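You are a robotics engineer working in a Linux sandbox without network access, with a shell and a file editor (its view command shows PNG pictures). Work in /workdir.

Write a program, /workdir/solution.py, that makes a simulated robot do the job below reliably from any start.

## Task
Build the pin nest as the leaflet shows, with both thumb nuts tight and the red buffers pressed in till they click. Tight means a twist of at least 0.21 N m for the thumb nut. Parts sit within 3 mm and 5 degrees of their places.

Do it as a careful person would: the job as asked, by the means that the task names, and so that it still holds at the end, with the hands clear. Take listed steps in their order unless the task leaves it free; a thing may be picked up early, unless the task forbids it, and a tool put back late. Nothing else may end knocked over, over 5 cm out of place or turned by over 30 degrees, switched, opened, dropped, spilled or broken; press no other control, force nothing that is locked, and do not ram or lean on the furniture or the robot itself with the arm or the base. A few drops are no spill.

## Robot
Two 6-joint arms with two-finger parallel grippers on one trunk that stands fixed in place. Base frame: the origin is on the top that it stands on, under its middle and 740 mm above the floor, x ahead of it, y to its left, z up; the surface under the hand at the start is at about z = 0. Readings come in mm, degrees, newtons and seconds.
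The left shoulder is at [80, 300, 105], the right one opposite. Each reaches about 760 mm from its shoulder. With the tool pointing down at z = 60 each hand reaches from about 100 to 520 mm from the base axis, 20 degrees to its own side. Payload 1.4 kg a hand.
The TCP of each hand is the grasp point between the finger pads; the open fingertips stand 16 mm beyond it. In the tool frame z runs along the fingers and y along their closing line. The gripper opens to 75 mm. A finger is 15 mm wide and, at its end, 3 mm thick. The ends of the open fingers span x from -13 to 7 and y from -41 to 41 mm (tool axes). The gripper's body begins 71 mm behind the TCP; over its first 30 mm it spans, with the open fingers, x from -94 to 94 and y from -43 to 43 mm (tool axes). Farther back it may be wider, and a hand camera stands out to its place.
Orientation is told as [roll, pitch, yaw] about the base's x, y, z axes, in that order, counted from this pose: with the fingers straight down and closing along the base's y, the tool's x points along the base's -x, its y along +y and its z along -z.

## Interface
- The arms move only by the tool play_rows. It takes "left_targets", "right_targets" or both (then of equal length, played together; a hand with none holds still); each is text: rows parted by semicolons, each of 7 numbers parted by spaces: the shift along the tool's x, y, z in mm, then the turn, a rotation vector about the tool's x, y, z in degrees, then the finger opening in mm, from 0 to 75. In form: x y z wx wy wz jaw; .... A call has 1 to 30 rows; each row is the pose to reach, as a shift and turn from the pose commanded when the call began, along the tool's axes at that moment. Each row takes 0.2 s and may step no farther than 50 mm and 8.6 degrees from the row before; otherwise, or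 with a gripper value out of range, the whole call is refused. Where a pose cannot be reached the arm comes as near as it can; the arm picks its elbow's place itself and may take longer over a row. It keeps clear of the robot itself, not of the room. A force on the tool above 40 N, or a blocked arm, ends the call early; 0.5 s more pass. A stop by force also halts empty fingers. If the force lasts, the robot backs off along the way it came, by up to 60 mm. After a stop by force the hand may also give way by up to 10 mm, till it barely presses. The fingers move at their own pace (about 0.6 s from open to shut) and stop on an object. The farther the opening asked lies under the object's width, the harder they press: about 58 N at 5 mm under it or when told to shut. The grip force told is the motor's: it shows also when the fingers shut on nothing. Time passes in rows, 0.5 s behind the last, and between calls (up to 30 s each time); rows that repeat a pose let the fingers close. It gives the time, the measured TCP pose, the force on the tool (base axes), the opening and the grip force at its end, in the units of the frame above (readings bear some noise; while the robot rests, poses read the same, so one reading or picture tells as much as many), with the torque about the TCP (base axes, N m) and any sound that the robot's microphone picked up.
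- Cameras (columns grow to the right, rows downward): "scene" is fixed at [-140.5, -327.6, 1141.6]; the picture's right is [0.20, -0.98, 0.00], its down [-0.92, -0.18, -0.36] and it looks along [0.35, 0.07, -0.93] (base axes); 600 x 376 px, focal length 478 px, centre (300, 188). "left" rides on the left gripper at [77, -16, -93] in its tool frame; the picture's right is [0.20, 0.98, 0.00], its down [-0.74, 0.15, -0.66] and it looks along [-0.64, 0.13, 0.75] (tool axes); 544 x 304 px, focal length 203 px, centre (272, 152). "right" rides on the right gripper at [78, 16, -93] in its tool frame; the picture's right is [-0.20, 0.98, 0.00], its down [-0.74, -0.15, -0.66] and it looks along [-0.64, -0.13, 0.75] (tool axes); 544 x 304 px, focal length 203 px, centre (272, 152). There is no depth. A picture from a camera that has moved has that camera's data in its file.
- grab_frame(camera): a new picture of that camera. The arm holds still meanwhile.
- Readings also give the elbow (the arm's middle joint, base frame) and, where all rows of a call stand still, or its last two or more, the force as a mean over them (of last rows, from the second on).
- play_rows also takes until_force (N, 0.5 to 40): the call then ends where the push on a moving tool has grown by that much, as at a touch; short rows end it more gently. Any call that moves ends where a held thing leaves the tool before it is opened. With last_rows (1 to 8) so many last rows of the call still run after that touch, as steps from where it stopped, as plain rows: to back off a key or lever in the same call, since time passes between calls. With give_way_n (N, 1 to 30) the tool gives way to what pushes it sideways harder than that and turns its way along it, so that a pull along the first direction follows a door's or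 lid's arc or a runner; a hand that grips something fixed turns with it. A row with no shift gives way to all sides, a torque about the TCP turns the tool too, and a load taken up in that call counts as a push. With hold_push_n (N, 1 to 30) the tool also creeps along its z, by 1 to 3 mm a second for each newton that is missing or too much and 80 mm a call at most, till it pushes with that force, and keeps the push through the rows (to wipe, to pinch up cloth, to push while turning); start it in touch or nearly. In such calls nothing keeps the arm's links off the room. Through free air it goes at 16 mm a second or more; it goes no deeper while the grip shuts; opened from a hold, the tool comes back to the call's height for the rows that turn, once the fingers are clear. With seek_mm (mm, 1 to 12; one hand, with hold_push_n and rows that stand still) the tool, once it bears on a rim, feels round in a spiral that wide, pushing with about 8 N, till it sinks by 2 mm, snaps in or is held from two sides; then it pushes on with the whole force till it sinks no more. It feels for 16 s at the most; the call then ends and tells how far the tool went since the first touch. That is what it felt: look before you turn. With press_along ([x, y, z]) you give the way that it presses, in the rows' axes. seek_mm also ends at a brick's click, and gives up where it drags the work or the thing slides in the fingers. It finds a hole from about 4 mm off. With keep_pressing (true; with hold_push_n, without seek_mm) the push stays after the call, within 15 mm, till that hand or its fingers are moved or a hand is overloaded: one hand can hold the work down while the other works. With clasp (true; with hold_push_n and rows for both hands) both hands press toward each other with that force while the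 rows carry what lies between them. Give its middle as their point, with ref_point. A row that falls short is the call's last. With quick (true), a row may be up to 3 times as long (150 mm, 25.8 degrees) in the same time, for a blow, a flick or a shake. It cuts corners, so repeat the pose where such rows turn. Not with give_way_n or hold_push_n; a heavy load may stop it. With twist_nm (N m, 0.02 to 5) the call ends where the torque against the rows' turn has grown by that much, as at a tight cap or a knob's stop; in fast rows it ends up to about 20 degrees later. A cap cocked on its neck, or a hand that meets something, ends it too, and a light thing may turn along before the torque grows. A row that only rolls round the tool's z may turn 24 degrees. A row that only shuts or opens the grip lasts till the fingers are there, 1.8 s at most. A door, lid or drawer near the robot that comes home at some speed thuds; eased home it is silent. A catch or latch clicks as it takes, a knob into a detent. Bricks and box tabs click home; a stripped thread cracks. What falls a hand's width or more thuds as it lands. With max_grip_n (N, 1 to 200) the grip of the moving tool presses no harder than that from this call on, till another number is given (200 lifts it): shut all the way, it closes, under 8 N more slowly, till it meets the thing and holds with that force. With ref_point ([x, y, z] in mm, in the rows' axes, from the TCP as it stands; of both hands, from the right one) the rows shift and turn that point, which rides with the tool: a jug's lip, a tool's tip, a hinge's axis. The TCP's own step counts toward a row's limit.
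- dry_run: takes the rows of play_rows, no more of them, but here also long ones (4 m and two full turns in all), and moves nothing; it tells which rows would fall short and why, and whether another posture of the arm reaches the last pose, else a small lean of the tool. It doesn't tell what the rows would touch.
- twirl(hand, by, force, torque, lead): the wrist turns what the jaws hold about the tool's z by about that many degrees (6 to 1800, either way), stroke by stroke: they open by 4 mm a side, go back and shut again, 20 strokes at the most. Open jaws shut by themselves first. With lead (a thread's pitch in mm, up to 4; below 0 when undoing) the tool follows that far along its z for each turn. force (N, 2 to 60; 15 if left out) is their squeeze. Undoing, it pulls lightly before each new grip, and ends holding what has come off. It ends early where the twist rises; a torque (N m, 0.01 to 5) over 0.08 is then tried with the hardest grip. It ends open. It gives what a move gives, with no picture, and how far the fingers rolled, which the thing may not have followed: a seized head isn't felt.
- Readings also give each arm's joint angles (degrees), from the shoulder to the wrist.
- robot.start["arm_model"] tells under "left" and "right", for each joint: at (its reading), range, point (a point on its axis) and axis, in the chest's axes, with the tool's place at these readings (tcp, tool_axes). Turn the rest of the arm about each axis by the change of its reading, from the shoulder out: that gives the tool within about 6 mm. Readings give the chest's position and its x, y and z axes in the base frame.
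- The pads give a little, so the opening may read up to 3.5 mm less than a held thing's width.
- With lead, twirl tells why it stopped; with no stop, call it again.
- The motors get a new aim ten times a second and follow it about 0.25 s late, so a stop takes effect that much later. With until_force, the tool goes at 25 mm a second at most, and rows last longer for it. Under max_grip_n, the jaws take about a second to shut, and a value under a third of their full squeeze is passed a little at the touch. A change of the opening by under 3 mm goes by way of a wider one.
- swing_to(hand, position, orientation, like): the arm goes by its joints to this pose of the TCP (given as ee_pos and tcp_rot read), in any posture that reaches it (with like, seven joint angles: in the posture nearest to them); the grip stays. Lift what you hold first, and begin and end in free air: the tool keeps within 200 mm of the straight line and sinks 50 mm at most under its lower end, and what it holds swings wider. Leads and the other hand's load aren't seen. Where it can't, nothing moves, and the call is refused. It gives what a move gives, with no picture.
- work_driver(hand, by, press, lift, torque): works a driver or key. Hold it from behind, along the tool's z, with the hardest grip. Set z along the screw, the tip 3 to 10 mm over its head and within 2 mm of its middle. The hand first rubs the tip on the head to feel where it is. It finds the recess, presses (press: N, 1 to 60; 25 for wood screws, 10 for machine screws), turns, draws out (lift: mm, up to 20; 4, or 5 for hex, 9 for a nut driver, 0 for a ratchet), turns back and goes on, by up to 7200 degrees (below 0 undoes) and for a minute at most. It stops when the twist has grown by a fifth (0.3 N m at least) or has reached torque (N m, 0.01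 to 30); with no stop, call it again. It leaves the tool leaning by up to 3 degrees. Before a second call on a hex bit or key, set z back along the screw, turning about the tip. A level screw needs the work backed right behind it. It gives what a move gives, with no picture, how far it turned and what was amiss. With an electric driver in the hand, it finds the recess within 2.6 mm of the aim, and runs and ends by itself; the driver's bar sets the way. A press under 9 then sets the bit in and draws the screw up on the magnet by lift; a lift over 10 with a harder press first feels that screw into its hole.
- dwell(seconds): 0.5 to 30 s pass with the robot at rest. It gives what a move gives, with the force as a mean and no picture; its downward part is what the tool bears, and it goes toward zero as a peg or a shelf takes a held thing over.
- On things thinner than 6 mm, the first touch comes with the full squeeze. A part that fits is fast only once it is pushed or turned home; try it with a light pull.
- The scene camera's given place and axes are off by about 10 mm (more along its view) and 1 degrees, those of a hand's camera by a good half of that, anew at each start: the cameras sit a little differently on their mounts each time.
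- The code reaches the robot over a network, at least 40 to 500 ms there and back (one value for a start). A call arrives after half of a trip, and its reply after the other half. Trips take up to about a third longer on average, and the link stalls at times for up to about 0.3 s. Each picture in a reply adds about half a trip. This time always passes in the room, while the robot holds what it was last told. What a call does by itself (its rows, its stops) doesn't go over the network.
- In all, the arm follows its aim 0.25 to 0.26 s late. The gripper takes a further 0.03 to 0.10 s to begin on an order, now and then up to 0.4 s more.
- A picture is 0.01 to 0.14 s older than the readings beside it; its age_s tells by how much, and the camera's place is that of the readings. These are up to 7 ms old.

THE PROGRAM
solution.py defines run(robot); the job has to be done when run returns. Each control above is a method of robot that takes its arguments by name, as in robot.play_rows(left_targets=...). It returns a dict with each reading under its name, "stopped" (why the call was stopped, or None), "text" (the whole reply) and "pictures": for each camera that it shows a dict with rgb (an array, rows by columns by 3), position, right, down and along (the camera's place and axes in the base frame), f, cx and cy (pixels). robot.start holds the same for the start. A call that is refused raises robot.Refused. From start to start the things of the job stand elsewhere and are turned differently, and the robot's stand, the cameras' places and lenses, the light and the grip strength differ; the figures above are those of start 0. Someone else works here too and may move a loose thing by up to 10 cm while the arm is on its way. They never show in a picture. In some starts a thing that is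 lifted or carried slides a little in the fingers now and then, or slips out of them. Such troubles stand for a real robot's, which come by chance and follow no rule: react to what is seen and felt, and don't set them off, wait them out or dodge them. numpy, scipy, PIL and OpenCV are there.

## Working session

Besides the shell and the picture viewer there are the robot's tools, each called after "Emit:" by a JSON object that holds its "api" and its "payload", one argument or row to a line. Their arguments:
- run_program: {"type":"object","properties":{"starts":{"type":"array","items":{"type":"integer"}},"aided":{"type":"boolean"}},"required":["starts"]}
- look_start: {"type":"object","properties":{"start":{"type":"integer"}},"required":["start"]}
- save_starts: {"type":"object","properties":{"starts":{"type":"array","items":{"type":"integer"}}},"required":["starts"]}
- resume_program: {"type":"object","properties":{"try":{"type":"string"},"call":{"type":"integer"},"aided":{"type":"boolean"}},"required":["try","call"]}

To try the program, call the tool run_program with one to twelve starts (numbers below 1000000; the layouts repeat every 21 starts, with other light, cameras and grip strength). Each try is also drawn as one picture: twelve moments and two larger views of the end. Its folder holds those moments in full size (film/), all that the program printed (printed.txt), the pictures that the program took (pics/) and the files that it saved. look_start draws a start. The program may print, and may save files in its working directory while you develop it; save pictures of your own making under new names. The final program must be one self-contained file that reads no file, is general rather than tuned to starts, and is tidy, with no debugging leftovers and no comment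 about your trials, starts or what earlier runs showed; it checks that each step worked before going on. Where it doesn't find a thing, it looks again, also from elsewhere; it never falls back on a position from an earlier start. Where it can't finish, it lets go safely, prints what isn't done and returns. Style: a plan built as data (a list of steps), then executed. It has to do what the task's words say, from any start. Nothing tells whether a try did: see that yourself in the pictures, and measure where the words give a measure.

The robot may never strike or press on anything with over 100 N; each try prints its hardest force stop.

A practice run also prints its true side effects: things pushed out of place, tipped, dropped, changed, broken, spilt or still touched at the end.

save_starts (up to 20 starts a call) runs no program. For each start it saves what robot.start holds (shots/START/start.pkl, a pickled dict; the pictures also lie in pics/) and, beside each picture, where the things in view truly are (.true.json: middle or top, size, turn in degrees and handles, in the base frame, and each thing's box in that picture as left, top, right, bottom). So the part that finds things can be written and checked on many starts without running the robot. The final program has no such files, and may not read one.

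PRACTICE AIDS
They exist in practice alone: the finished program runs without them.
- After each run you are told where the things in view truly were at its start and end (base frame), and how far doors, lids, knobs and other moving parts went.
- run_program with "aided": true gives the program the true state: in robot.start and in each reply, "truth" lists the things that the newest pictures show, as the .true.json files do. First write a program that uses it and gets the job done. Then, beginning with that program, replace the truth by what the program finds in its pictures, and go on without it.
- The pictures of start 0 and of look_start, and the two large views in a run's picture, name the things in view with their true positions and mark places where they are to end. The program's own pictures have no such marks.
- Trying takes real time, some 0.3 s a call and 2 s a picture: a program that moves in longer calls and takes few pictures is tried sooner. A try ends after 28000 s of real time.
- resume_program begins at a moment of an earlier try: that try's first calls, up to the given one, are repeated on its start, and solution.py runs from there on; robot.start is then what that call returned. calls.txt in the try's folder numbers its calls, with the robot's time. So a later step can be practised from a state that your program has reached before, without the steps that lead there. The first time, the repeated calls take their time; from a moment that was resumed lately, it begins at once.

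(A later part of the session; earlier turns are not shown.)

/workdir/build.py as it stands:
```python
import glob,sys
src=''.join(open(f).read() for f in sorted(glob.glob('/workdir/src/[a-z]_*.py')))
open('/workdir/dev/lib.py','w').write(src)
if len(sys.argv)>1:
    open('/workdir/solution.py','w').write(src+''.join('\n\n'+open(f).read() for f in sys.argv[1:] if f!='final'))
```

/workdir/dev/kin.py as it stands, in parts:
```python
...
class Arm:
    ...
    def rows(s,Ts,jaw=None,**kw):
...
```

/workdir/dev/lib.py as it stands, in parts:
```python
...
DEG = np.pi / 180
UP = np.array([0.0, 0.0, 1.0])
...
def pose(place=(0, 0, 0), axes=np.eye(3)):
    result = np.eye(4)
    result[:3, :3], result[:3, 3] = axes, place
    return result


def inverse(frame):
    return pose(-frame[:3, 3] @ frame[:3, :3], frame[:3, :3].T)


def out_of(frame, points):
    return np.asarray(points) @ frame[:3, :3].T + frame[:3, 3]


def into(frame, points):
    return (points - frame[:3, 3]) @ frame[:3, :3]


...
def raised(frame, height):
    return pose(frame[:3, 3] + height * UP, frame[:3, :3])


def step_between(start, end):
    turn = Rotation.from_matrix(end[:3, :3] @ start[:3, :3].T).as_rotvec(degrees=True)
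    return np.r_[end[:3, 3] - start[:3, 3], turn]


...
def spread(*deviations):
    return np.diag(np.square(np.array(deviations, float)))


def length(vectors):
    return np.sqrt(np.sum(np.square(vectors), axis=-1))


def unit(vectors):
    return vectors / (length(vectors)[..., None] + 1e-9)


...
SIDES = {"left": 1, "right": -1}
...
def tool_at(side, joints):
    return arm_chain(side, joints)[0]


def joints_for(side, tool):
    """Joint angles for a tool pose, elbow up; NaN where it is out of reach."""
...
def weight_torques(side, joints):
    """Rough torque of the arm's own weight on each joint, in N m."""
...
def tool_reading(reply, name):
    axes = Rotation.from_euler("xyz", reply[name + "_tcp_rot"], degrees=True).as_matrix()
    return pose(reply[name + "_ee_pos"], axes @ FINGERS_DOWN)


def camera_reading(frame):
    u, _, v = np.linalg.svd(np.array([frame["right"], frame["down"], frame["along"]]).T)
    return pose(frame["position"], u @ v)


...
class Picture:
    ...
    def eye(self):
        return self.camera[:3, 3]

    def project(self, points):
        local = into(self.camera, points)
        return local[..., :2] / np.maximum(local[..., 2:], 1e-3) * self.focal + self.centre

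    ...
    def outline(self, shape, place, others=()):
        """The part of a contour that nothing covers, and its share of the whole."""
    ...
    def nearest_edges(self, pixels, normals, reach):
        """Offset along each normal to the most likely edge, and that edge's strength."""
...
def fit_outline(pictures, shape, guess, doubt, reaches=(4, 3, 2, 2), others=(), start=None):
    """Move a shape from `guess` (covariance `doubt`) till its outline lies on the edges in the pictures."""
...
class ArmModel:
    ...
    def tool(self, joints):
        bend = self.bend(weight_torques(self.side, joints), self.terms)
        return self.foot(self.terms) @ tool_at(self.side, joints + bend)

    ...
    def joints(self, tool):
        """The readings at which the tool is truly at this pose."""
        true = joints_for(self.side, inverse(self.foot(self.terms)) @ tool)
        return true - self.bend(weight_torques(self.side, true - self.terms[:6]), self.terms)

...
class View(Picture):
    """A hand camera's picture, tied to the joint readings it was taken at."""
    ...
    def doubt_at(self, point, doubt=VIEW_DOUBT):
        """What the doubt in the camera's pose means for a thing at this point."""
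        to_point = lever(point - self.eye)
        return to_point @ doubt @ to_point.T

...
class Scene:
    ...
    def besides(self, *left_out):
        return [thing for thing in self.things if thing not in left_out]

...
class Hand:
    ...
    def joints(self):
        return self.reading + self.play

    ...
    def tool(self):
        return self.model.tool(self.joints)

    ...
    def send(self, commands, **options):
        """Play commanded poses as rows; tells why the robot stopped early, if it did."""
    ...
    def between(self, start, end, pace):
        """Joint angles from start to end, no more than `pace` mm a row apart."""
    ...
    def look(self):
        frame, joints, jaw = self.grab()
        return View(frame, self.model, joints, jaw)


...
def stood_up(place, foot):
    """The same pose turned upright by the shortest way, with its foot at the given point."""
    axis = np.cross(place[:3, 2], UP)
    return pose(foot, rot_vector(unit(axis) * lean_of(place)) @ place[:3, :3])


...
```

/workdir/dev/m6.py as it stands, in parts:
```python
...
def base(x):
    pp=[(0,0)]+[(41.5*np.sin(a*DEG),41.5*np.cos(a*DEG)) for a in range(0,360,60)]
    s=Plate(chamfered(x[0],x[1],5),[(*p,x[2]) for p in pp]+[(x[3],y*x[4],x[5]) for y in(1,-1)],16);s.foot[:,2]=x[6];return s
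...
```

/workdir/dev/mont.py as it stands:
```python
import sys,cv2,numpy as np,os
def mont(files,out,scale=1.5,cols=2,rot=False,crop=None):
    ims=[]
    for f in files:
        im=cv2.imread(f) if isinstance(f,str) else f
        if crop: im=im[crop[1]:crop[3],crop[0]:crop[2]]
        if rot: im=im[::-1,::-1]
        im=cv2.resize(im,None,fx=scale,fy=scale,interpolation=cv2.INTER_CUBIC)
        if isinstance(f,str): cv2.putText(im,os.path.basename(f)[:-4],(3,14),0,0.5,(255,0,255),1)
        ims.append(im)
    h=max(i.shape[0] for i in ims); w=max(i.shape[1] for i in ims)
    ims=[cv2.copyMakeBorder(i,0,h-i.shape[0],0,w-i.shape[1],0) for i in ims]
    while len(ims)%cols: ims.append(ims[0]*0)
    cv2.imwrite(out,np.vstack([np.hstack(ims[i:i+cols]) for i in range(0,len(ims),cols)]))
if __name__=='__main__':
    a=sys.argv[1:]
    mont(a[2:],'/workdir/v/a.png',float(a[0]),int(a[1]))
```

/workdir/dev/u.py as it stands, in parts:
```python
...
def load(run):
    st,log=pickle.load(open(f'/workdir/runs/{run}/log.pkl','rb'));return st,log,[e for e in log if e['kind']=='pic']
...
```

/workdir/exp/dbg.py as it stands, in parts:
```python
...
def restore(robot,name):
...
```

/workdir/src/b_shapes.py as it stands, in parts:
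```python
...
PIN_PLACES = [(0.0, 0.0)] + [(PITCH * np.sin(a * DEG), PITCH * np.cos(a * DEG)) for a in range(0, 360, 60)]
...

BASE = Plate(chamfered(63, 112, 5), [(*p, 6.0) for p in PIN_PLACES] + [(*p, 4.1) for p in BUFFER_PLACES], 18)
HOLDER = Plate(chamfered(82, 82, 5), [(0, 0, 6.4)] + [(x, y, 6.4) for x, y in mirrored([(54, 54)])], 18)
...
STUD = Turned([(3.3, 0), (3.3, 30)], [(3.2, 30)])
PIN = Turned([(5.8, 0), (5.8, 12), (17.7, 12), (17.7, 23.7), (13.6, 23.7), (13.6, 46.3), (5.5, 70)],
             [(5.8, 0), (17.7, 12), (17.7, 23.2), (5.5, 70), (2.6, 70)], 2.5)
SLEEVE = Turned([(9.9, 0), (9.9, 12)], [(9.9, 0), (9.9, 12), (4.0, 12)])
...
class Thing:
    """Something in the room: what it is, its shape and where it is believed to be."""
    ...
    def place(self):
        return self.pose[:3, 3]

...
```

View /workdir/v/a.png

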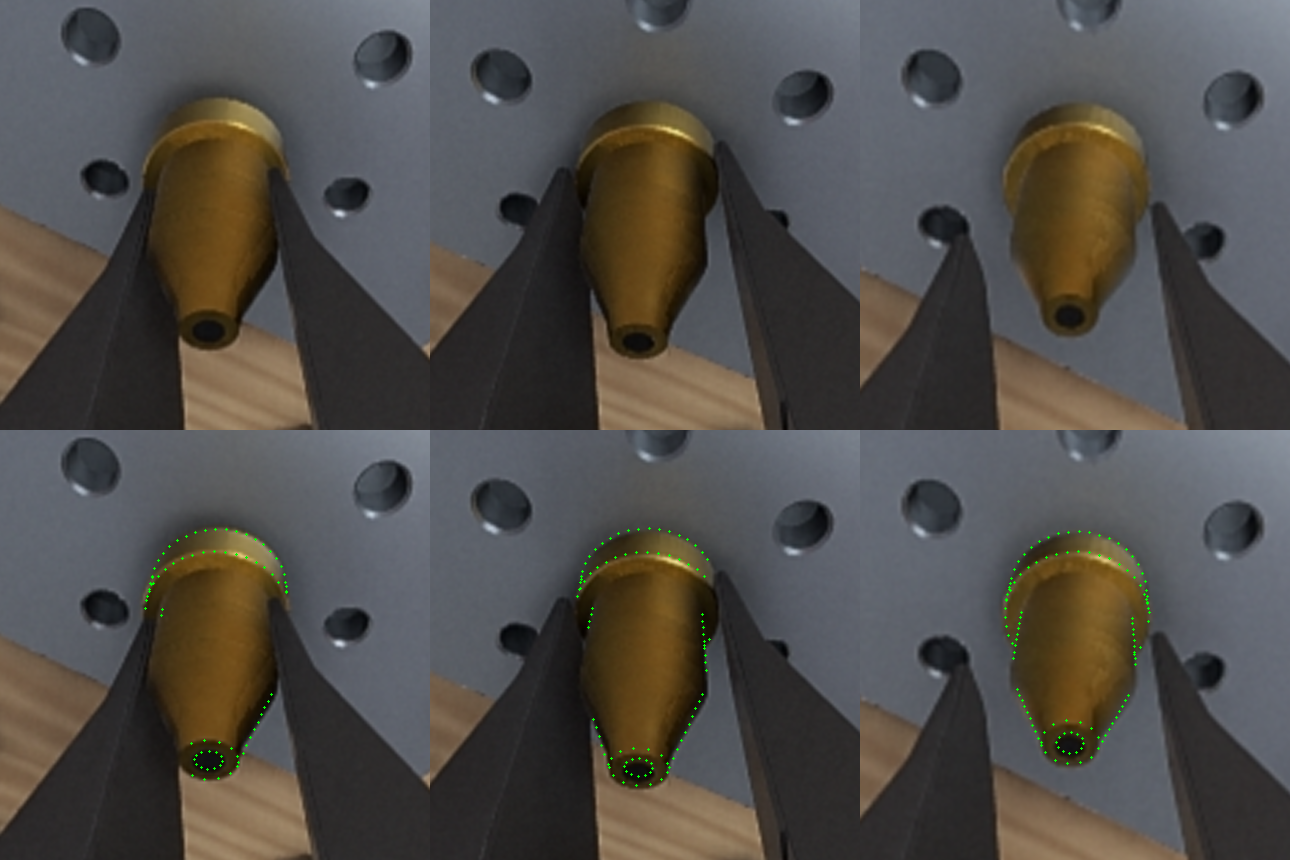

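```bash
cd /workdir/dev && cat > c3.py <<'E'
from u import *
from scipy.optimize import least_squares
shots=pickle.load(open('../runs/012_start16/shots.pkl','rb'))
exec(open('../exp/dbg.py').read())
class R: start=None;Refused=None
w=restore(R,'011_start16/s2.pkl');hand=w.hands[1]
for tag,rgb,f,q,jaw,tp,bp,truth in shots:
    if tag not in ('free','free2','touch12'): continue
    v=View(dict(rgb=rgb,f=f),hand.model,q,jaw)
    b=fit_outline([v],BASE,raised(bp,-2),4*v.doubt_at(bp[:3,3]),(4,3,2,2,2),[Thing('p',PIN,tp)])
    g=b.pose@pose((0,0,6)) if tag!='touch12' else b.pose@pose((5.6,0,18))
    p=fit_outline([v],PIN,g,spread(3,3,.01,1,1,.1),(3,2,2,2))
    print(tag,p.score,into(b.pose,p.pose[:3,3])-[0,0,18],(inverse(b.pose)@p.pose)[:2,2]/DEG)
    pts,px,nr,_=v.outline(PIN,p.pose);off,st=v.nearest_edges(px,nr,2);L=into(p.pose,pts);r=np.hypot(L[:,0],L[:,1]);z=L[:,2]
    out=out_of(p.pose,L*np.c_[1+.1/r,1+.1/r,r*0+1]);dr=np.sum((v.project(out)-px)*nr,1)/.1
    for n,m in (('collar lo',abs(z-12)<.01),('collar hi',abs(z-23.2)<.01),('collar side',(z>12.1)&(z<23)),('cyl',(z>24)&(z<46.3)),('cone lo',(z>46.3)&(z<58)),('cone hi',(z>58)&(z<69.9)),('tip',(z>69.9)&(r>4)),('dot',r<3)):
        m=m&(st>3)
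        if m.sum(): print('    ',n,m.sum(),'dr %.2f'%np.median(off[m]/dr[m]),'sd %.2f'%np.std(off[m]/dr[m]),'st %.1f'%np.median(st[m]))
    pts,px,nr,_=v.outline(BASE,b.pose,[Thing('p',PIN,p.pose)]);off,st=v.nearest_edges(px,nr,2);L=into(b.pose,pts)
    for x,y,rr in BASE.holes:
        d=L-[x,y,18];m=(length(d)<8)&(st>3)
        if m.sum()>4:
            dr=np.sum((v.project(out_of(b.pose,L+.1*unit(d)))-px)*nr,1)/.1;print('     hole',(round(x),round(y)),np.round(off[m]/dr[m],1))
E
python3 c3.py
```

```text
touch12 0.686227216166823 [ 5.66  0.34 -0.  ] [-0.61 -0.14]
     collar lo 19 dr 0.04 sd 0.36 st 14.1
     collar hi 18 dr -0.35 sd 0.56 st 24.5
     collar side 5 dr -0.75 sd 0.46 st 27.3
     cyl 2 dr 0.74 sd 0.02 st 19.2
     cone lo 5 dr 0.58 sd 0.26 st 56.9
     cone hi 5 dr -0.41 sd 0.25 st 51.5
     tip 10 dr -0.09 sd 0.28 st 40.2
     dot 9 dr 0.29 sd 0.15 st 19.4
     hole (0, 42) [-0.6 -0.9 -0.4  0.5  0.3  0.7  0.4  0.   0.5  0.2  0.5  0.1]
     hole (36, -21) [-0.5 -0.2  0.4  1.2  1.2  0.5  0.6  0.4  0.   0.1  0.  -0. ]
     hole (0, -42) [-0.4  0.   1.3  1.2  1.3  1.2  1.1  0.8  0.6  0.2  0.8  1.1]
     hole (-36, -21) [-0.1  0.4 -0.1  1.3  1.2  1.3  1.2  1.   0.9  0.8  0.8 -0.3]
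     hole (-36, 21) [-0.1 -0.3  0.4  0.8  0.8  0.7  0.8  0.8  0.8  0.8  1.   0.5]
     hole (-47, 94) [-0.3 -0.6 -1.  -0.5 -0.1 -0.2  0.1  0.1 -0.1 -0.2 -0.2  0. ]
free 0.7293912227559557 [  0.29   0.48 -12.  ] [0.57 0.07]
     collar lo 18 dr -0.03 sd 0.13 st 14.0
     collar hi 18 dr -0.11 sd 0.66 st 27.4
     collar side 4 dr -0.31 sd 0.30 st 17.9
     cyl 13 dr 0.35 sd 0.31 st 33.3
     cone lo 6 dr 0.42 sd 0.43 st 42.8
     cone hi 10 dr -0.43 sd 0.23 st 47.0
     tip 13 dr -0.06 sd 0.30 st 39.7
     dot 10 dr 0.07 sd 0.30 st 26.6
     hole (36, -21) [-0.9  0.2  0.2  0.3 -0.2 -0.4 -0.1]
     hole (0, -42) [-0.5 -0.   0.4  0.5  0.9  0.8  0.8  0.7  0.7  0.8  0.5  0. ]
     hole (-36, -21) [-0.1 -0.   0.3  0.4  0.4  1.   1.   1.   1.1  1.1 -0.4 -0.1]
     hole (-36, 21) [-0.1 -0.3 -0.1  0.1  0.4  0.5  0.6  0.8  0.9  0.9  0.6  0. ]
     hole (-47, 94) [-0.5 -1.  -0.9 -0.6 -0.3 -0.1 -0.   0.2 -0.1  0.   0.1 -0.1]
free2 0.7240538261629978 [  0.24   0.32 -12.  ] [0.32 0.01]
     collar lo 22 dr 0.06 sd 0.52 st 15.6
     collar hi 28 dr -0.09 sd 0.60 st 17.8
     collar side 8 dr -0.51 sd 0.44 st 16.8
     cyl 15 dr 0.13 sd 0.40 st 8.9
     cone lo 10 dr -0.37 sd 0.43 st 19.2
     cone hi 10 dr -0.73 sd 0.29 st 31.6
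     tip 13 dr -0.14 sd 0.30 st 27.9
     dot 12 dr 0.20 sd 0.34 st 24.8
     hole (0, 42) [-0.1 -0.1 -0.   0.3  0.5  0.6  0.1]
     hole (36, -21) [-0.7  0.5  0.4  0.1  0.1  0.4  0.8  0.2]
     hole (0, -42) [-0.3  0.2  0.2  0.7  0.9  0.9  0.8  0.7  0.9  0.4  1.1  1. ]
     hole (-36, -21) [-0.3  0.1  0.2  0.4  0.7  0.9  0.8  1.1  1.1  1.4 -0.3 -0.3]
     hole (-36, 21) [-0.5 -0.2  0.3  0.1  0.4  0.3  0.7  0.9  0.9  1.2  1.2  1.4]
     hole (-47, 94) [-0.5 -0.9 -0.8 -0.3 -0.2 -0.2  0.3 -0.1 -0.1 -0.3 -0.1  0.2]
```

```bash
cd /workdir && python3 - <<'E'
import re
p='src/b_shapes.py';s=open(p).read()
s=s.replace("[(*p, 6.0) for p in PIN_PLACES] + [(*p, 4.1)","[(*p, 6.4) for p in PIN_PLACES] + [(*p, 3.9)")
s=s.replace("(13.6, 23.7), (13.6, 46.3), (5.5, 70)],\n             [(5.8, 0), (17.7, 12), (17.7, 23.2), (5.5, 70), (2.6, 70)]","(13.8, 23.7), (13.8, 46.3), (5.0, 70)],\n             [(5.8, 0), (17.7, 12), (17.6, 23.2), (5.4, 70), (2.7, 70)]")
open(p,'w').write(s)
E
cat > exp/e5.py <<'E'
KP=np.array([80,80,80,10,10,10.])
def jac(hand,q,point):
    P=out_of(hand.model.tool(q),point);return np.array([(out_of(hand.model.tool(q+.1*e),point)-P)/.1 for e in np.eye(6)]).T
def lean(hand,q,point,F): return 3.283*(np.array(F)@jac(hand,q,point))/KP
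def go(w,hand,aims,tag,rest=1):
    path=[joints_for(hand.side,hand.command)]
    for a in aims: path+=hand.between(path[-1],a,14)
    r0=hand.reading.copy();hand.send([tool_at(hand.side,q) for q in path[1:]+path[-1:]*rest])
    w.rec.append((tag,np.array(aims),r0,hand.reading.copy(),hand.force,hand.reply['right_ft_torque'],hand.reply.get('right_mean force')))
def measure(w,hand,spot,tag):
    t=hand.held;view=hand.look();tool=hand.tool;guess=tool@hand.grip
    p=fit_outline([view],PIN,guess,spread(2,2,2,3,3,.1),(4,3,2,2));hand.grip=inverse(tool)@p.pose;t.pose=p.pose
    b=fit_outline([view],BASE,w.scene.base.pose,4*view.doubt_at(w.scene.base.place),(6,4,3,2,2),w.scene.besides(w.scene.base))
    tr=[(x['centre'],x['tilt']) for x in w.robot.truth if 'brass' in x['name']]
    print('    ',tag,into(b.pose,t.place)-spot,t.pose[:2,2]/DEG,tr)
    return out_of(b.pose,spot)
def run(robot):
    w=restore(robot,'011_start16/s2.pkl');S=w.scene;hand=w.hands[1];t=hand.held;spot=np.array([0,0,18.]);w.rec=[]
    S.base.pose=raised(S.base.pose,-1);print('bias',hand.bias);B=hand.bias.copy();FR=np.array([.3,.62,.62,.58,.58,.6])
    hole=measure(w,hand,spot,'start')
    for k,(r,a) in enumerate([(0,0),(1.5,45),(1.5,135),(2,225),(2,315),(2.5,45),(2.5,135),(3,225),(3,315),(4,45),(4,135),(5,270)]):
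        off=r*np.array([np.cos(a*DEG),np.sin(a*DEG),0]);print('== offset',off)
        for it in range(2):
            foot=hand.grip[:3,3];J=jac(hand,hand.joints,foot);d=np.linalg.solve(J[:,[1,3,4]],hole+off-out_of(hand.tool,foot))
            step=np.array([0,0,0,d[1],d[2],0]);mv=np.abs(step)>.15
            if not mv.any(): break
            r0=hand.reading.copy();go(w,hand,[hand.reading+B+mv*np.sign(step)*np.maximum(np.abs(step)+FR,.9)],'trim');print('     trim',step[3:5],(hand.reading-r0))
        z0=out_of(hand.tool,foot)[2]-hole[2];J=jac(hand,hand.joints,foot);d2=(z0+5)/-J[2,1]
        r0=hand.reading.copy();aim=hand.reading+B+[0,d2+FR[1],0,0,0,0]
        go(w,hand,[aim],'down',2);z=out_of(hand.tool,foot)-hole;print('     down from',round(z0,1),z,hand.reading-r0,hand.reply['right_mean force'])
        hole=measure(w,hand,spot,'landed')
        if t.place[2]-hole[2]>-3:
            for amp in (1.2,2,3):
                ang=np.arange(1,13)*60*DEG;A=np.linspace(amp-.7,amp,12)
                go(w,hand,[aim+[0,0,0,x*np.cos(g),x*np.sin(g),0] for x,g in zip(A,ang)]+[aim],'wig');z=out_of(hand.tool,hand.grip[:3,3])-hole;print('     wiggle',amp,z,hand.reply['right_force'])
                if z[2]<-3: break
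        here=hand.joints;goal=stood_up(t.pose,hole+4*UP)@inverse(hand.grip);q=hand.model.joints(goal)
        up=hand.model.joints(raised(hand.tool,hole[2]+5-out_of(hand.tool,hand.grip[:3,3])[2]))
        go(w,hand,[up+B+np.sign(up-here)*FR*(abs(up-here)>.2)],'up',0)
        way=q-hand.joints;go(w,hand,[q+B+np.sign(way)*FR*(abs(way)>.2)],'back',1)
        hole=measure(w,hand,spot,'hover')
    pickle.dump(w.rec,open('rec.pkl','wb'))
E
python3 build.py exp/dbg.py exp/e5.py
```

```text
(no output)
```

Emit:
{"api": "resume_program", "payload": {
  "try": "011_start16",
  "call": 67,
  "aided": true
}}

```text
start 16: the program ran to its end; ended at 318 s after 120 calls; force stops 0; side effects: nest pin is still touched; picture: runs/013_start16/film.png
truly, at the start (base frame, mm): brass datum pin middle [102.0, 24.0, 35.0], turned 104.0 degrees; steel nest pin middle [441.0, 91.0, 35.0], turned -100.0 degrees; steel nest pin middle [126.0, 210.0, 35.0], turned -50.0 degrees; steel nest pin middle [166.0, 20.0, 35.0], turned -60.0 degrees; steel nest pin middle [426.0, 255.0, 35.0], turned 145.0 degrees; steel nest pin middle [300.0, 329.0, 35.0], turned -12.0 degrees; steel nest pin middle [440.0, 191.0, 16.0], turned 80.0 degrees; keeper plate middle [399.0, -312.0, 20.0], turned -85.0 degrees; spacer sleeve middle [133.0, -120.0, 6.0], turned 61.0 degrees; thumb nut middle [446.0, -95.0, 8.0], turned -89.0 degrees; push-in buffer middle [276.0, -200.0, 15.0], turned 177.0 degrees; thumb nut middle [439.0, -150.0, 8.0], turned 90.0 degrees; push-in buffer middle [142.0, -425.0, 15.0], turned 15.0 degrees; plate rest middle [399.0, -312.0, 8.0], turned -85.0 degrees; red light module middle [350.0, 415.0, 15.0], turned -90.0 degrees; pin holder middle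 [300.0, 210.0, 9.0], turned -90.0 degrees
truly, at the end (base frame, mm): brass datum pin middle [308.0, -50.0, 56.0], turned 76.0 degrees; steel nest pin middle [441.0, 91.0, 35.0], turned -100.0 degrees; steel nest pin middle [126.0, 210.0, 35.0], turned -50.0 degrees; steel nest pin middle [166.0, 20.0, 35.0], turned -60.0 degrees; steel nest pin middle [426.0, 255.0, 35.0], turned 145.0 degrees; steel nest pin middle [300.0, 329.0, 35.0], turned -12.0 degrees; steel nest pin middle [440.0, 191.0, 16.0], turned 80.0 degrees; keeper plate middle [399.0, -312.0, 20.0], turned -85.0 degrees; spacer sleeve middle [204.0, -253.0, 6.0], turned 21.0 degrees; spacer sleeve middle [133.0, -120.0, 6.0], turned 61.0 degrees; thumb nut middle [446.0, -95.0, 8.0], turned -89.0 degrees; push-in buffer middle [276.0, -200.0, 15.0], turned 177.0 degrees; thumb nut middle [439.0, -150.0, 8.0], turned 90.0 degrees; push-in buffer middle [142.0, -425.0, 15.0], turned 15.0 degrees; nest base middle [310.0, -50.0, 24.0], turned -90.0 degrees; white light module middle [300.0, 415.0, 15.0], turned -90.0 degrees
.35] [1.25 1.56] [([306.0, -54.0, 54.0], 1)]
     wiggle 1.2 [-5.92 -5.14  0.65] [-3.4, -2.8, -2.2]
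     wiggle 2 [-7.88 -5.58  0.73] [-4.2, -3.4, -2.7]
     wiggle 3 [-8.09 -5.31  0.7 ] [-1.7, -2.8, -2.4]
     hover [-3.   -0.55  3.32] [0.83 0.3 ] [([307.0, -51.0, 57.0], 0)]
== offset [ 2.12 -2.12  0.  ]
     trim [-0.64  1.31] [-0.02 -0.06  0.31 -0.55  1.01 -0.  ]
     trim [-0.38  0.27] [-0.01  0.01  0.   -0.1   0.11  0.09]
     down from 2.1 [ 1.02 -2.45  1.89] [ 0.1   0.14  0.01  0.14 -0.12 -0.  ] [-1.71, -1.43, -1.89]
     landed [ 1.03 -2.29  2.69] [-0.26  0.95] [([310.0, -52.0, 56.0], 1)]
     wiggle 1.2 [-1.66 -4.65  1.31] [-1.7, -2.9, -2.5]
     wiggle 2 [-3.36 -5.24  1.5 ] [-2.9, -4.0, -2.0]
     wiggle 3 [-3.61 -5.5   1.53] [-2.3, -2.1, -2.7]
     hover [-1.94 -0.36  1.15] [0.88 0.68] [([308.0, -51.0, 55.0], 0)]
== offset [2.83 2.83 0.  ]
     trim [-1.14  0.33] [-0.09 -0.01  0.17 -0.95  0.22 -0.02]
     trim [-0.34  0.19] [-0.05  0.02 -0.   -0.01 -0.   -0.05]
     down from -0.1 [ 1.09  1.58 -0.35] [ 0.03  0.03  0.07  0.09 -0.11  0.03] [-1.68, -1.07, -2.44]
     landed [1.42 2.68 0.57] [ 0.32 -0.  ] [([311.0, -48.0, 54.0], 1)]
     wiggle 1.2 [-0.15  1.1   0.73] [-2.1, -2.2, -2.0]
     wiggle 2 [-2.    0.37  1.21] [-2.3, -2.3, -2.8]
     wiggle 3 [-4.   -0.54  0.71] [-6.4, -4.5, -3.8]
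     hover [-1.55 -0.57  2.25] [0.59 0.39] [([308.0, -51.0, 56.0], 1)]
== offset [-2.83  2.83  0.  ]
     trim [-0.41 -0.9 ] [ 0.02 -0.06  0.23 -0.18 -0.73  0.04]
     trim [-0.45 -0.42] [-0.02  0.07 -0.05 -0.05 -0.4  -0.02]
     down from 1.7 [-4.56  0.96  1.  ] [-0.02 -0.    0.21  0.    0.09 -0.02] [-3.23, -3.08, -2.78]
     landed [-3.67  2.05  2.33] [ 1.27 -0.31] [([306.0, -49.0, 56.0], 1)]
     wiggle 1.2 [-5.05  1.25  1.09] [-3.9, -4.5, -2.5]
     wiggle 2 [-8.57 -1.03  1.41] [-2.8, -3.8, -2.6]
     wiggle 3 [-8.04  0.43  1.12] [-3.8, -2.4, -1.3]
     hover [-2.3  -1.54  1.64] [0.43 0.39] [([307.0, -52.0, 55.0], 1)]
== offset [-0. -5.  0.]
     trim [0.09 1.12] [-0.03 -0.04  0.22  0.01  0.92  0.01]
     trim [-0.11  0.2 ] [-0.06  0.04 -0.08  0.13 -0.    0.04]
     down from 1.4 [-0.84 -4.81  1.01] [-0.01  0.03  0.11 -0.15 -0.1  -0.01] [-1.52, -1.09, -1.99]
     landed [ 0.17 -4.4   1.84] [-0.07  1.34] [([309.0, -54.0, 55.0], 1)]
     wiggle 1.2 [-2.82 -6.8   0.56] [-2.1, -2.4, -2.9]
     wiggle 2 [-4.31 -7.68  0.75] [-4.2, -4.1, -3.8]
     wiggle 3 [-4.48 -6.43  0.48] [-0.3, -1.0, -1.9]
     hover [-1.29  0.36  2.52] [0.4  0.06] [([308.0, -51.0, 56.0], 1)]
```

```bash
cd /workdir && cat $(ls -d runs/* | tail -1)/printed.txt | head -75
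```

```text
bias [-0.03 -1.17 -0.45  1.14 -0.06 -0.14]
     start [-1.48  1.03  3.82] [-0.53 -0.22] [([307.0, -50.0, 57.0], 2)]
== offset [0. 0. 0.]
     trim [-0.24  0.48] [ 0.02 -0.06  0.06 -0.05  0.51 -0.01]
     trim [-0.3   0.04] [ 0.02 -0.07  0.09 -0.13 -0.09  0.02]
     down from 4.0 [-1.19 -1.01  1.66] [-0.02  0.52  0.03  0.15 -0.06 -0.01] [-2.41, -2.34, -2.07]
     landed [-0.91 -0.51  1.57] [-0.55  0.6 ] [([308.0, -51.0, 55.0], 2)]
     wiggle 1.2 [-4.14 -2.59 -0.17] [-3.9, -4.0, -3.9]
     wiggle 2 [-2.85 -1.73 -0.35] [-2.1, -2.0, -2.7]
     wiggle 3 [-3.51 -2.42 -0.47] [-1.7, -2.8, -1.9]
     hover [-2.25  0.79  3.13] [0.18 0.19] [([307.0, -50.0, 57.0], 1)]
== offset [1.06 1.06 0.  ]
     trim [-0.64  0.6 ] [ 0.06 -0.08  0.23 -0.18  0.51  0.07]
     trim [-0.67  0.34] [-0.04  0.03 -0.07 -0.46  0.03 -0.04]
     down from 2.6 [-0.37  0.63  0.95] [-0.09  0.37  0.04  0.27 -0.26 -0.09] [-3.32, -3.41, -3.16]
     landed [-0.12  1.07  1.52] [-0.25  0.25] [([309.0, -50.0, 55.0], 1)]
     wiggle 1.2 [-2.08 -0.64  1.13] [-4.2, -3.8, -3.1]
     wiggle 2 [-3.37 -0.34  1.15] [-2.1, -1.6, -1.8]
     wiggle 3 [-3.9  -0.89  1.21] [-2.0, -2.8, -2.7]
     hover [-2.12  0.52  2.49] [0.51 0.53] [([308.0, -50.0, 56.0], 1)]
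== offset [-1.06  1.06  0.  ]
     trim [-0.34  0.1 ] [ 0.04 -0.06  0.24 -0.21  0.04  0.  ]
     trim [-0.35  0.1 ] [ 0.01  0.01 -0.04  0.03  0.    0.01]
     down from 1.9 [-2.6   0.02  1.49] [-0.    0.05  0.13  0.01 -0.11 -0.  ] [-2.14, -2.19, -2.45]
     landed [-1.97  0.51  2.58] [0.48 0.57] [([308.0, -50.0, 56.0], 1)]
     wiggle 1.2 [-3.87 -1.    0.38] [-4.6, -4.0, -3.6]
     wiggle 2 [-5.7  -1.76  0.97] [-2.0, -2.6, -2.4]
     wiggle 3 [-5.61 -1.66  0.97] [-1.8, -1.7, -2.4]
     hover [-1.97 -0.17  0.83] [0.85 0.57] [([308.0, -51.0, 54.0], 0)]
== offset [-1.41 -1.41  0.  ]
     trim [0.06 0.35] [ 0.06 -0.07  0.21  0.    0.38 -0.04]
     down from 0.5 [-1.57 -1.83  0.26] [-0.06  0.14  0.02 -0.06 -0.11 -0.06] [-2.03, -1.92, -2.66]
     landed [-0.44 -1.01  0.66] [0.76 1.04] [([309.0, -51.0, 54.0], 1)]
     wiggle 1.2 [-3.36 -4.04  0.05] [-2.8, -2.4, -3.3]
     wiggle 2 [-5.22 -4.15  0.45] [-3.9, -3.4, -3.2]
     wiggle 3 [-4.08 -2.61  0.14] [-2.2, -1.9, -2.5]
     hover [-2.04  0.05  2.8 ] [0.53 0.06] [([307.0, -51.0, 56.0], 1)]
== offset [ 1.41 -1.41  0.  ]
     trim [-0.4   0.96] [-0.06  0.03  0.2  -0.18  0.72 -0.05]
     trim [-0.4   0.21] [-0.06 -0.07  0.16 -0.39  0.02  0.04]
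     down from 1.4 [ 0.53 -1.82  1.08] [-0.    0.09  0.08  0.03 -0.11 -0.  ] [-0.98, -0.3, -1.48]
     landed [ 0.48 -1.16  1.96] [-0.18  0.36] [([310.0, -52.0, 55.0], 1)]
     wiggle 1.2 [-1.35 -2.73  1.38] [-2.2, -1.8, -2.2]
     wiggle 2 [-3.07 -3.32  1.36] [-2.2, -2.9, -2.3]
     wiggle 3 [-3.41 -3.68  1.04] [-2.3, -3.0, -2.9]
     hover [-2.76 -2.75  2.44] [0.49 0.82] [([307.0, -53.0, 56.0], 1)]
== offset [1.77 1.77 0.  ]
     trim [-1.37  0.04] [ 0.04 -0.11  0.31 -1.06  0.1   0.05]
     trim [-0.58  0.04] [ 0.01  0.08 -0.12  0.04  0.    0.01]
     down from 1.2 [0.11 0.27 0.86] [-0.09  0.11 -0.    0.08 -0.12 -0.09] [-2.27, -1.76, -2.54]
     landed [0.64 0.99 1.99] [-0.18 -0.09] [([310.0, -50.0, 55.0], 1)]
     wiggle 1.2 [-1.59 -0.72  1.07] [-3.2, -2.5, -3.2]
     wiggle 2 [-4.16 -2.15  1.2 ] [-3.5, -3.7, -2.8]
     wiggle 3 [-4.28 -1.75  1.1 ] [-2.3, -3.1, -2.4]
     hover [-1.44  0.56  2.57] [0.54 0.16] [([308.0, -50.0, 56.0], 0)]
== offset [-1.77  1.77  0.  ]
     trim [-0.25 -0.3 ] [-0.02 -0.05  0.19 -0.17 -0.26 -0.  ]
     trim [-0.25 -0.28] [ 0.01  0.07 -0.09 -0.1  -0.29  0.01]
     down from 2.3 [-2.78  0.85 -0.47] [-0.08  0.46  0.14  0.21 -0.05 -0.07] [-3.39, -3.0, -3.42]
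     landed [-2.55  1.44  0.27] [1.11 0.14] [([307.0, -49.0, 54.0], 0)]
     wiggle 1.2 [-4.16  0.41  0.38] [-4.6, -4.0, -3.9]
     wiggle 2 [-6.82 -0.58  0.83] [-3.6, -3.6, -2.7]
     wiggle 3 [-6.09 -0.19  0.39] [-1.8, -1.4, -2.6]
     hover [-1.64 -0.5   2.22] [0.65 0.58] [([308.0, -51.0, 56.0], 0)]
== offset [-2.12 -2.12  0.  ]
     trim [0.18 0.21] [-0.1  -0.12  0.39  0.57  0.28 -0.11]
     trim [-0.59 -0.15] [ 0.07 -0.01  0.02 -0.13 -0.29  0.17]
     down from 1.9 [-4.76 -5.2  -0.33] [-0.01  0.41  0.17  0.02 -0.04 -0.11] [-3.98, -3.8, -3.08]
     landed [-4.33 -4.18  0.35] [1.25 1.56] [([306.0, -54.0, 54.0], 1)]
     wiggle 1.2 [-5.92 -5.14  0.65] [-3.4, -2.8, -2.2]
     wiggle 2 [-7.88 -5.58  0.73] [-4.2, -3.4, -2.7]
     wiggle 3 [-8.09 -5.31  0.7 ] [-1.7, -2.8, -2.4]
     hover [-3.   -0.55  3.32] [0.83 0.3 ] [([307.0, -51.0, 57.0], 0)]
== offset [ 2.12 -2.12  0.  ]
     trim [-0.64  1.31] [-0.02 -0.06  0.31 -0.55  1.01 -0.  ]
```

```bash
cd /workdir/dev && cat > f1.py <<'E'
from u import *
import matplotlib
E
python3 -c "import matplotlib" 2>&1; cat > f1.py <<'E'
from u import *
for run in ['005_start5','005_start16','006_start21','006_start22','006_start23','006_start24','007_start16']:
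    try: st,log,pics=load(run)
    except Exception as e: print(run,e);continue
    for h,side in SIDES.items():
        prev=None;rows=[]
        for e in pics:
            if e['side']!=h: continue
            m=inverse(tool_reading(st,h))@camera_reading(st['pictures'][h])
            q=joints_for(side,camera_reading(e['pic'])@inverse(m));c=joints_for(side,e['cmd'])
            if prev is not None: rows.append(np.r_[c-prev,c-q,weight_torques(side,q)])
            prev=c
        R=np.array(rows)
        if len(R)<3: continue
        print(run,h,len(R))
        for j in range(6):
            p,n=R[:,j]>2,R[:,j]<-2
            print('   J%d'%(j+1),'+',R[p,6+j].round(2)[:9],'-',R[n,6+j].round(2)[:9], ('tq',R[p,12+j].round(1)[:9],R[n,12+j].round(1)[:9]) if j==1 else '')
E
python3 f1.py
```

```text
Traceback (most recent call last):
  File "<string>", line 1, in <module>
    import matplotlib
ModuleNotFoundError: No module named 'matplotlib'
005_start5 left 31
   J1 + [ 0.09  0.77  0.53  0.27  0.38 -0.11  0.31  0.44  0.29] - [-0.22 -0.55  0.26 -0.33 -0.05 -0.1  -0.25 -0.47 -0.14] 
   J2 + [0.91 1.25 1.04 1.12 0.88 1.4  1.01 1.18 0.96] - [-0.65 -0.74 -0.6  -0.94 -0.75 -0.57 -0.7  -0.83 -0.4 ] ('tq', array([7.8, 7.1, 9.5, 7.9, 8.9, 6.3, 6.6, 8.6, 6. ]), array([1.7, 4.6, 4.9, 4. , 4.5, 3.1, 5.8, 5.5, 1.9]))
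   J3 + [0.72 0.49 0.55 0.56 0.74 0.48 0.64 0.15 0.51] - [-1.5  -1.5  -0.79 -1.13 -1.67 -1.16 -1.37 -1.09 -1.43] 
   J4 + [1.23 0.93 0.78 1.07 0.71 1.38 1.02 0.85 0.8 ] - [-1.02 -0.41 -0.47 -0.7  -0.64 -0.5  -0.36 -0.44 -0.68] 
   J5 + [0.9  1.15 0.81 1.03 0.98 0.83 0.68 0.67 0.81] - [-0.58 -0.95 -1.05 -0.78 -0.81 -0.89 -0.91 -0.68 -0.69] 
   J6 + [0.03 1.02 0.82 0.61 0.77 0.91 0.57 1.12 0.89] - [-0.46 -0.94 -0.45 -0.22 -0.25 -0.6  -0.72 -0.58 -0.54] 
005_start5 right 31
   J1 + [ 0.03  0.19 -0.04  0.36  0.14  0.02  0.17  0.08  0.36] - [-0.24  0.01 -0.29 -0.15 -0.23 -0.44 -0.21  0.12 -0.3 ] 
   J2 + [0.66 0.88 0.72 0.57 0.92 0.22 0.41 1.   1.05] - [-1.17 -1.28 -1.25 -1.19 -1.39 -1.32 -1.07 -0.5  -1.15] ('tq', array([ 8.4,  8.8,  9.3, 10.6,  8. ,  7.6,  8.7,  9.6,  7.7]), array([6. , 7. , 5.7, 6.6, 6.6, 7.7, 7.1, 2.5, 6. ]))
   J3 + [0.93 1.11 0.93 0.75 0.68 1.32 1.11 0.73 0.97] - [-0.55 -0.76 -0.35  0.25 -1.02 -0.11 -0.54 -0.7  -0.83] 
   J4 + [ 0.48 -0.16 -0.19  0.43  0.3   0.39  0.35  1.04  0.44] - [-1.26 -0.7  -1.09 -0.53 -0.36 -1.24 -0.91 -0.79 -1.03] 
   J5 + [0.91 0.96 0.58 1.13 0.93 1.08 0.63 0.45 0.89] - [-0.63 -0.67 -0.65 -0.58 -0.68 -1.12 -0.52 -0.86 -1.22] 
   J6 + [0.68 0.62 0.71 0.84 0.65 0.74 0.41 0.23 1.04] - [-0.79 -0.7  -0.92 -0.9  -0.67 -0.69 -0.68 -0.96 -0.56] 
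005_start16 left 31
   J1 + [0.46 0.51 0.43 0.28 0.48 0.4  0.63 0.28 0.4 ] - [-0.24  0.13  0.06 -0.33 -0.21 -0.27  0.22 -0.02 -0.23] 
   J2 + [0.62 0.44 0.74 0.68 0.55 0.73 0.24 0.83 0.86] - [-0.39 -0.26 -0.69 -0.64 -1.37 -0.8  -0.58 -1.35 -1.29] ('tq', array([ 8.1,  6.3,  6.6,  8. ,  4.8,  6.9,  7.1,  6.8, 10. ]), array([4.9, 2.7, 5.1, 4.5, 6.8, 4.1, 5. , 7.1, 6.2]))
   J3 + [0.79 0.44 0.68 0.59 0.74 1.06 0.65 0.58 0.91] - [-0.35 -0.91 -0.73 -0.93 -0.99 -0.08  0.07 -0.96 -2.22] 
   J4 + [1.13 0.72 0.86 0.53 0.96 1.11 0.78 0.46 1.72] - [-1.11 -0.83 -0.74 -1.   -0.83 -0.9  -1.28 -0.7  -0.59] 
   J5 + [0.98 1.18 1.2  1.02 1.14 0.6  0.49 1.22 0.91] - [-0.76 -1.05 -0.84 -1.94 -1.31 -0.76 -0.53 -1.05 -0.28] 
   J6 + [1.45 0.98 1.79 1.39 1.57 1.84 1.58 1.83 0.8 ] - [-0.42 -1.22 -1.45 -1.35 -0.94 -1.11 -1.6  -1.81 -1.1 ] 
005_start16 right 31
   J1 + [0.35 0.33 0.21 0.28 0.25 0.4  0.37 0.11 0.31] - [-0.25 -0.12 -0.13 -0.33 -0.32 -0.21 -0.22 -0.26 -0.2 ] 
   J2 + [0.86 0.52 0.64 1.15 1.1  0.61 0.72 1.29 0.73] - [-1.03 -0.16 -0.76 -1.16 -0.89 -0.83 -0.48 -0.35 -0.72] ('tq', array([ 6.9,  5.8,  7. ,  7.7, 10.2,  5.6,  6.3,  8.8,  8.3]), array([6.2, 5.1, 4.8, 5.2, 7.4, 5.4, 3. , 2.9, 6.1]))
   J3 + [0.75 0.91 0.95 0.73 0.22 1.13 0.88 1.07 0.69] - [-0.79 -0.64 -1.21 -1.   -1.28 -0.53 -1.27 -1.02 -1.41] 
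   J4 + [0.58 0.77 1.01 0.83 1.32 0.78 0.98 0.58] - [-0.76 -0.74 -1.15 -0.98 -1.39 -0.93 -0.98 -0.16 -0.81] 
   J5 + [0.74 0.65 1.01 0.85 0.86 0.94 1.49 0.81 0.67] - [-1.45 -1.15 -1.28 -1.23 -0.82 -1.33 -0.62 -1.26 -1.04] 
   J6 + [1.73 1.22 1.67 1.59 1.14 1.77 1.66 0.55 1.48] - [-1.52 -1.07 -1.4  -1.02 -1.48 -1.47 -1.09 -1.7  -1.74] 
006_start21 left 12
   J1 + [ 0.72  1.08  0.42  0.27  0.53 -0.08  0.02  0.12] - [-0.04 -0.01 -0.05 -0.28] 
   J2 + [0.7] - [ 0.23 -0.85] ('tq', array([5.2]), array([3.7, 4.7]))
   J3 + [-0.14] - [-0.85] 
   J4 + [0.47] - [] 
   J5 + [0.71 0.83] - [-0.45] 
   J6 + [0.92] - [-0.62 -0.58] 
006_start21 right 12
   J1 + [0.15 0.38 0.32 0.94 0.17 0.47 0.46 0.62] - [-0.38 -0.15 -0.15 -0.23] 
   J2 + [0.55] - [-0.83 -0.6 ] ('tq', array([5.2]), array([3.8, 4.7]))
   J3 + [0.61] - [-0.5] 
   J4 + [0.27] - [] 
   J5 + [0.58 0.79] - [-0.8] 
   J6 + [0.39] - [-0.53 -0.6 ] 
006_start22 left 12
   J1 + [-0.14 -0.29  0.06  0.16  0.48 -0.01  0.41  1.1 ] - [-0.95 -0.34 -0.15 -0.54] 
   J2 + [0.81] - [-0.51 -0.76] ('tq', array([5.2]), array([3.8, 4.7]))
   J3 + [0.54] - [-1.3] 
   J4 + [0.69] - [] 
   J5 + [0.25 0.62] - [-1.02] 
   J6 + [0.07] - [-0.33 -0.83] 
006_start22 right 12
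   J1 + [ 0.17  0.44  0.3   0.13  0.32 -0.   -0.27  0.08] - [-0.4   0.13 -0.23 -0.23] 
   J2 + [0.54] - [ 0.4 -1.1] ('tq', array([5.2]), array([3.6, 4.7]))
   J3 + [0.15] - [-0.73] 
   J4 + [0.56] - [] 
   J5 + [0.63 1.07] - [-1.03] 
   J6 + [0.39] - [-0.52 -0.86] 
006_start23 left 12
   J1 + [ 0.37  0.47  0.42  0.03  0.29 -0.15 -0.24 -0.24] - [ 0.17  0.15  0.2  -0.4 ] 
   J2 + [0.53] - [-0.21 -0.64] ('tq', array([5.2]), array([3.7, 4.7]))
   J3 + [-0.08] - [-0.95] 
   J4 + [0.5] - [] 
   J5 + [0.52 0.68] - [-0.66] 
   J6 + [0.99] - [-0.76 -0.83] 
006_start23 right 12
   J1 + [-0.31  0.25 -0.1   0.2   0.2   0.07  0.71  0.42] - [-0.92  0.3   0.38 -0.04] 
   J2 + [0.63] - [ 0.51 -0.94] ('tq', array([5.2]), array([3.6, 4.7]))
   J3 + [-0.8] - [-1.13] 
   J4 + [0.82] - [] 
   J5 + [0.32 0.9 ] - [-0.72] 
   J6 + [-0.06] - [-0.69 -0.26] 
006_start24 left 12
   J1 + [-0.13 -0.34 -0.33  0.    0.59 -0.48 -0.3   0.27] - [-0.31  0.1   0.3  -0.53] 
   J2 + [0.6] - [ 0.04 -1.19] ('tq', array([5.2]), array([3.7, 4.8]))
   J3 + [-0.3] - [-1.1] 
   J4 + [0.68] - [] 
   J5 + [0.61 0.69] - [-0.88] 
   J6 + [0.34] - [-0.24 -0.8 ] 
006_start24 right 12
   J1 + [-0.19 -0.24  0.39  0.14  0.6   0.08 -0.29  0.45] - [-0.66 -0.27  0.03 -0.29] 
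   J2 + [0.45] - [ 0.63 -0.75] ('tq', array([5.2]), array([3.6, 4.7]))
   J3 + [-0.74] - [-0.68] 
   J4 + [0.54] - [] 
   J5 + [0.59 0.83] - [-1.25] 
   J6 + [0.37] - [-0.36 -0.74] 
007_start16 left 9
   J1 + [-0.09  0.53] - [-0.2] 
   J2 + [0.99 0.67] - [] ('tq', array([7.6, 7.6]), array([], dtype=float64))
   J3 + [-1.41] - [] 
   J4 + [0.61] - [-0.25] 
   J5 + [] - [] 
   J6 + [0.64 0.73] - [-0.45] 
007_start16 right 20
   J1 + [ 0.32 -0.02  0.33  0.01 -0.45] - [-0.15 -0.18 -0.59 -0.79] 
   J2 + [ 0.73  0.43 -3.13 -2.42] - [-0.6  -1.05 -0.63 -3.29] ('tq', array([5.9, 2.6, 3. , 7.1]), array([1.3, 5.9, 2.6, 1.9]))
   J3 + [1.   0.76 0.79 6.87 6.19] - [-1.04 -0.96  5.52  5.4   6.46] 
   J4 + [ 0.58  0.74  0.53 -4.68 -5.61] - [-0.83 -0.57 -0.56 -7.59 -5.98 -6.92] 
   J5 + [0.51 0.51 0.95] - [-0.66 -0.46 -0.75] 
   J6 + [0.68 0.68 0.81] - [-0.4  -0.72 -1.07] 
```

```bash
cd /workdir/dev && cat > f2.py <<'E'
from u import *
rec=pickle.load(open('../runs/013_start16/rec.pkl','rb'))
A=[];Y=[]
for tag,aims,r0,r1,F,T,mf in rec[:44]:
    print(tag.ljust(5),'moved',r1-r0,'lag',aims[-1]-r1)
for tag,aims,r0,r1,F,T,mf in rec:
    t0=tool_at(-1,r1);J=np.array([step_between(t0,tool_at(-1,r1+.01*e))/.01 for e in np.eye(6)]).T
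    tau=(np.array(F)@J[:3])/DEG/1000+np.array(T)@J[3:]
    A.append((aims[-1]-r1)*DEG);Y.append(tau)
A=np.array(A);Y=np.array(Y)
for j in range(6):
    c=np.polyfit(A[:,j],Y[:,j],1);print(j,c,np.std(Y[:,j]-np.polyval(c,A[:,j])),np.std(Y[:,j]))
E
python3 f2.py
```

```text
trim  moved [ 0.02 -0.06  0.06 -0.05  0.51 -0.01] lag [-0.05 -1.11 -0.51  0.29  0.48 -0.13]
trim  moved [ 0.02 -0.07  0.09 -0.13 -0.09  0.02] lag [-0.05 -1.1  -0.54  0.36  0.03 -0.16]
down  moved [-0.02  0.52  0.03  0.15 -0.06 -0.01] lag [-0.01  0.54 -0.48  0.99 -0.01 -0.12]
wig   moved [ 0.01  0.26  0.18  0.49 -0.35  0.01] lag [-0.02  0.25 -0.57  0.5   0.36 -0.14]
wig   moved [-0.12  0.07 -0.11 -0.36  0.03 -0.02] lag [ 0.1   0.17 -0.46  0.86  0.33 -0.12]
wig   moved [ 0.15  0.07 -0.03  0.37  0.07 -0.05] lag [-0.05  0.1  -0.43  0.49  0.27 -0.07]
up    moved [-0.04 -0.11 -0.92  1.53 -0.04 -0.04] lag [ 0.03 -1.31 -1.13  1.27  0.   -0.14]
back  moved [-0.25 -0.1   0.12 -1.16 -0.44 -0.36] lag [-0.45 -1.97  0.25  0.17 -0.71 -0.86]
trim  moved [ 0.06 -0.08  0.23 -0.18  0.51  0.07] lag [-0.09 -1.08 -0.68  0.1   0.61 -0.2 ]
trim  moved [-0.04  0.03 -0.07 -0.46  0.03 -0.04] lag [ 0.   -1.19 -0.38  0.34  0.82 -0.1 ]
down  moved [-0.09  0.37  0.04  0.27 -0.26 -0.09] lag [ 0.06  0.43 -0.5   0.86  0.19 -0.05]
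wig   moved [ 0.03  0.    0.17  0.33 -0.07  0.06] lag [-0.03  0.39 -0.61  0.52  0.22 -0.14]
wig   moved [-0.03  0.05 -0.05  0.18 -0.32 -0.03] lag [-0.    0.33 -0.56  0.34  0.54 -0.11]
wig   moved [ 0.1   0.06 -0.06  0.21  0.09  0.  ] lag [-0.1   0.27 -0.49  0.13  0.45 -0.12]
up    moved [ 0.08 -0.04 -0.48  1.23 -0.05 -0.01] lag [-0.05 -1.31 -1.27  1.22  0.02  0.04]
back  moved [-0.23 -0.13  0.07 -1.24  0.08 -0.14] lag [-0.43 -2.04  0.32  0.21 -0.04 -0.74]
trim  moved [ 0.04 -0.06  0.24 -0.21  0.04  0.  ] lag [-0.07 -1.11 -0.69  0.42 -0.1  -0.14]
trim  moved [ 0.01  0.01 -0.04  0.03  0.    0.01] lag [-0.04 -1.18 -0.41  0.17 -0.06 -0.15]
down  moved [-0.    0.05  0.13  0.01 -0.11 -0.  ] lag [-0.03  0.64 -0.58  1.12  0.05 -0.13]
wig   moved [-0.01  0.41  0.11  0.38 -0.14  0.03] lag [-0.05  0.17 -0.56  0.68  0.21 -0.16]
wig   moved [-0.05  0.01 -0.07  0.45 -0.23 -0.05] lag [-0.    0.16 -0.48  0.23  0.44 -0.11]
wig   moved [ 0.02  0.04 -0.06  0.02  0.1   0.02] lag [-0.02  0.12 -0.43  0.2   0.34 -0.13]
up    moved [ 0.07 -0.19 -0.4   1.09 -0.03 -0.03] lag [ 0.05 -1.17 -1.39  1.4  -0.01  0.07]
back  moved [-0.36 -0.28  0.58 -2.09  0.21 -0.16] lag [-0.17 -2.45  0.54  0.14  0.64 -0.65]
trim  moved [ 0.06 -0.07  0.21  0.    0.38 -0.04] lag [-0.09 -1.1  -0.66  1.13  0.49 -0.1 ]
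down  moved [-0.06  0.14  0.02 -0.06 -0.11 -0.06] lag [ 0.02  0.3  -0.47  1.2   0.05 -0.08]
wig   moved [ 0.12 -0.06  0.3   0.67 -0.05  0.05] lag [-0.13  0.3  -0.59  0.42  0.1  -0.14]
wig   moved [-0.09  0.1  -0.09  0.36 -0.42  0.01] lag [-0.04  0.2  -0.5   0.05  0.52 -0.15]
wig   moved [-0.03  0.05 -0.07 -0.48 -0.07 -0.03] lag [-0.01  0.15 -0.43  0.54  0.59 -0.12]
up    moved [ 0.07 -0.13 -0.38  1.11 -0.14  0.07] lag [ 0.08 -1.25 -1.57  1.73  0.19 -0.04]
back  moved [-0.02 -0.94  0.91 -2.15  0.34 -0.03] lag [ 0.06 -2.18  0.45  0.23  0.67 -0.04]
trim  moved [-0.06  0.03  0.2  -0.18  0.72 -0.05] lag [ 0.03 -1.19 -0.65  0.34  0.75 -0.09]
trim  moved [-0.06 -0.07  0.16 -0.39  0.02  0.04] lag [ 0.02 -1.09 -0.62  0.55  0.81 -0.18]
down  moved [-0.    0.09  0.08  0.03 -0.11 -0.  ] lag [-0.03  0.5  -0.53  1.11  0.05 -0.13]
wig   moved [ 0.09  0.1   0.12  0.46 -0.19  0.06] lag [-0.11  0.35 -0.53  0.57  0.3  -0.12]
wig   moved [-0.08  0.08 -0.04  0.35 -0.23 -0.08] lag [-0.03  0.27 -0.49  0.22  0.52 -0.04]
wig   moved [ 0.03  0.    0.09 -0.08  0.1   0.03] lag [-0.06  0.27 -0.58  0.31  0.42 -0.07]
up    moved [ 0.1  -0.09 -0.26  1.05 -0.04  0.1 ] lag [ 0.01 -1.28 -1.52  1.52 -0.   -0.11]
back  moved [-0.05  0.03 -0.3  -0.83 -0.03 -0.06] lag [ 0.03 -2.04 -1.02 -0.02 -0.06 -0.08]
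trim  moved [ 0.04 -0.11  0.31 -1.06  0.1   0.05] lag [-0.07 -1.05 -0.76  0.25 -0.16 -0.19]
trim  moved [ 0.01  0.08 -0.12  0.04  0.    0.01] lag [-0.04 -1.25 -0.34 -0.06 -0.06 -0.15]
down  moved [-0.09  0.11 -0.    0.08 -0.12 -0.09] lag [ 0.06  0.45 -0.45  1.05  0.06 -0.05]
wig   moved [ 0.06  0.19  0.05  0.49 -0.13 -0.04] lag [-0.02  0.29 -0.5   0.57  0.2  -0.03]
wig   moved [-0.04  0.03  0.03  0.52 -0.23  0.06] lag [ 0.01  0.26 -0.53  0.05  0.43 -0.1 ]
0 [-36.1  -0. ] 0.17772489202348446 0.1855492880096245
1 [-0.22  1.08] 0.5206496252985477 0.5206620865557822
2 [-113.35   -0.17] 0.9532649972757 1.2969856261544832
3 [26.66 -0.14] 0.9921394527673781 1.0181639791291626
4 [-5.11 -0.01] 0.09284250879525732 0.09880468789107107
5 [-10.56  -0.02] 0.03350372601157333 0.041034907635334045
```

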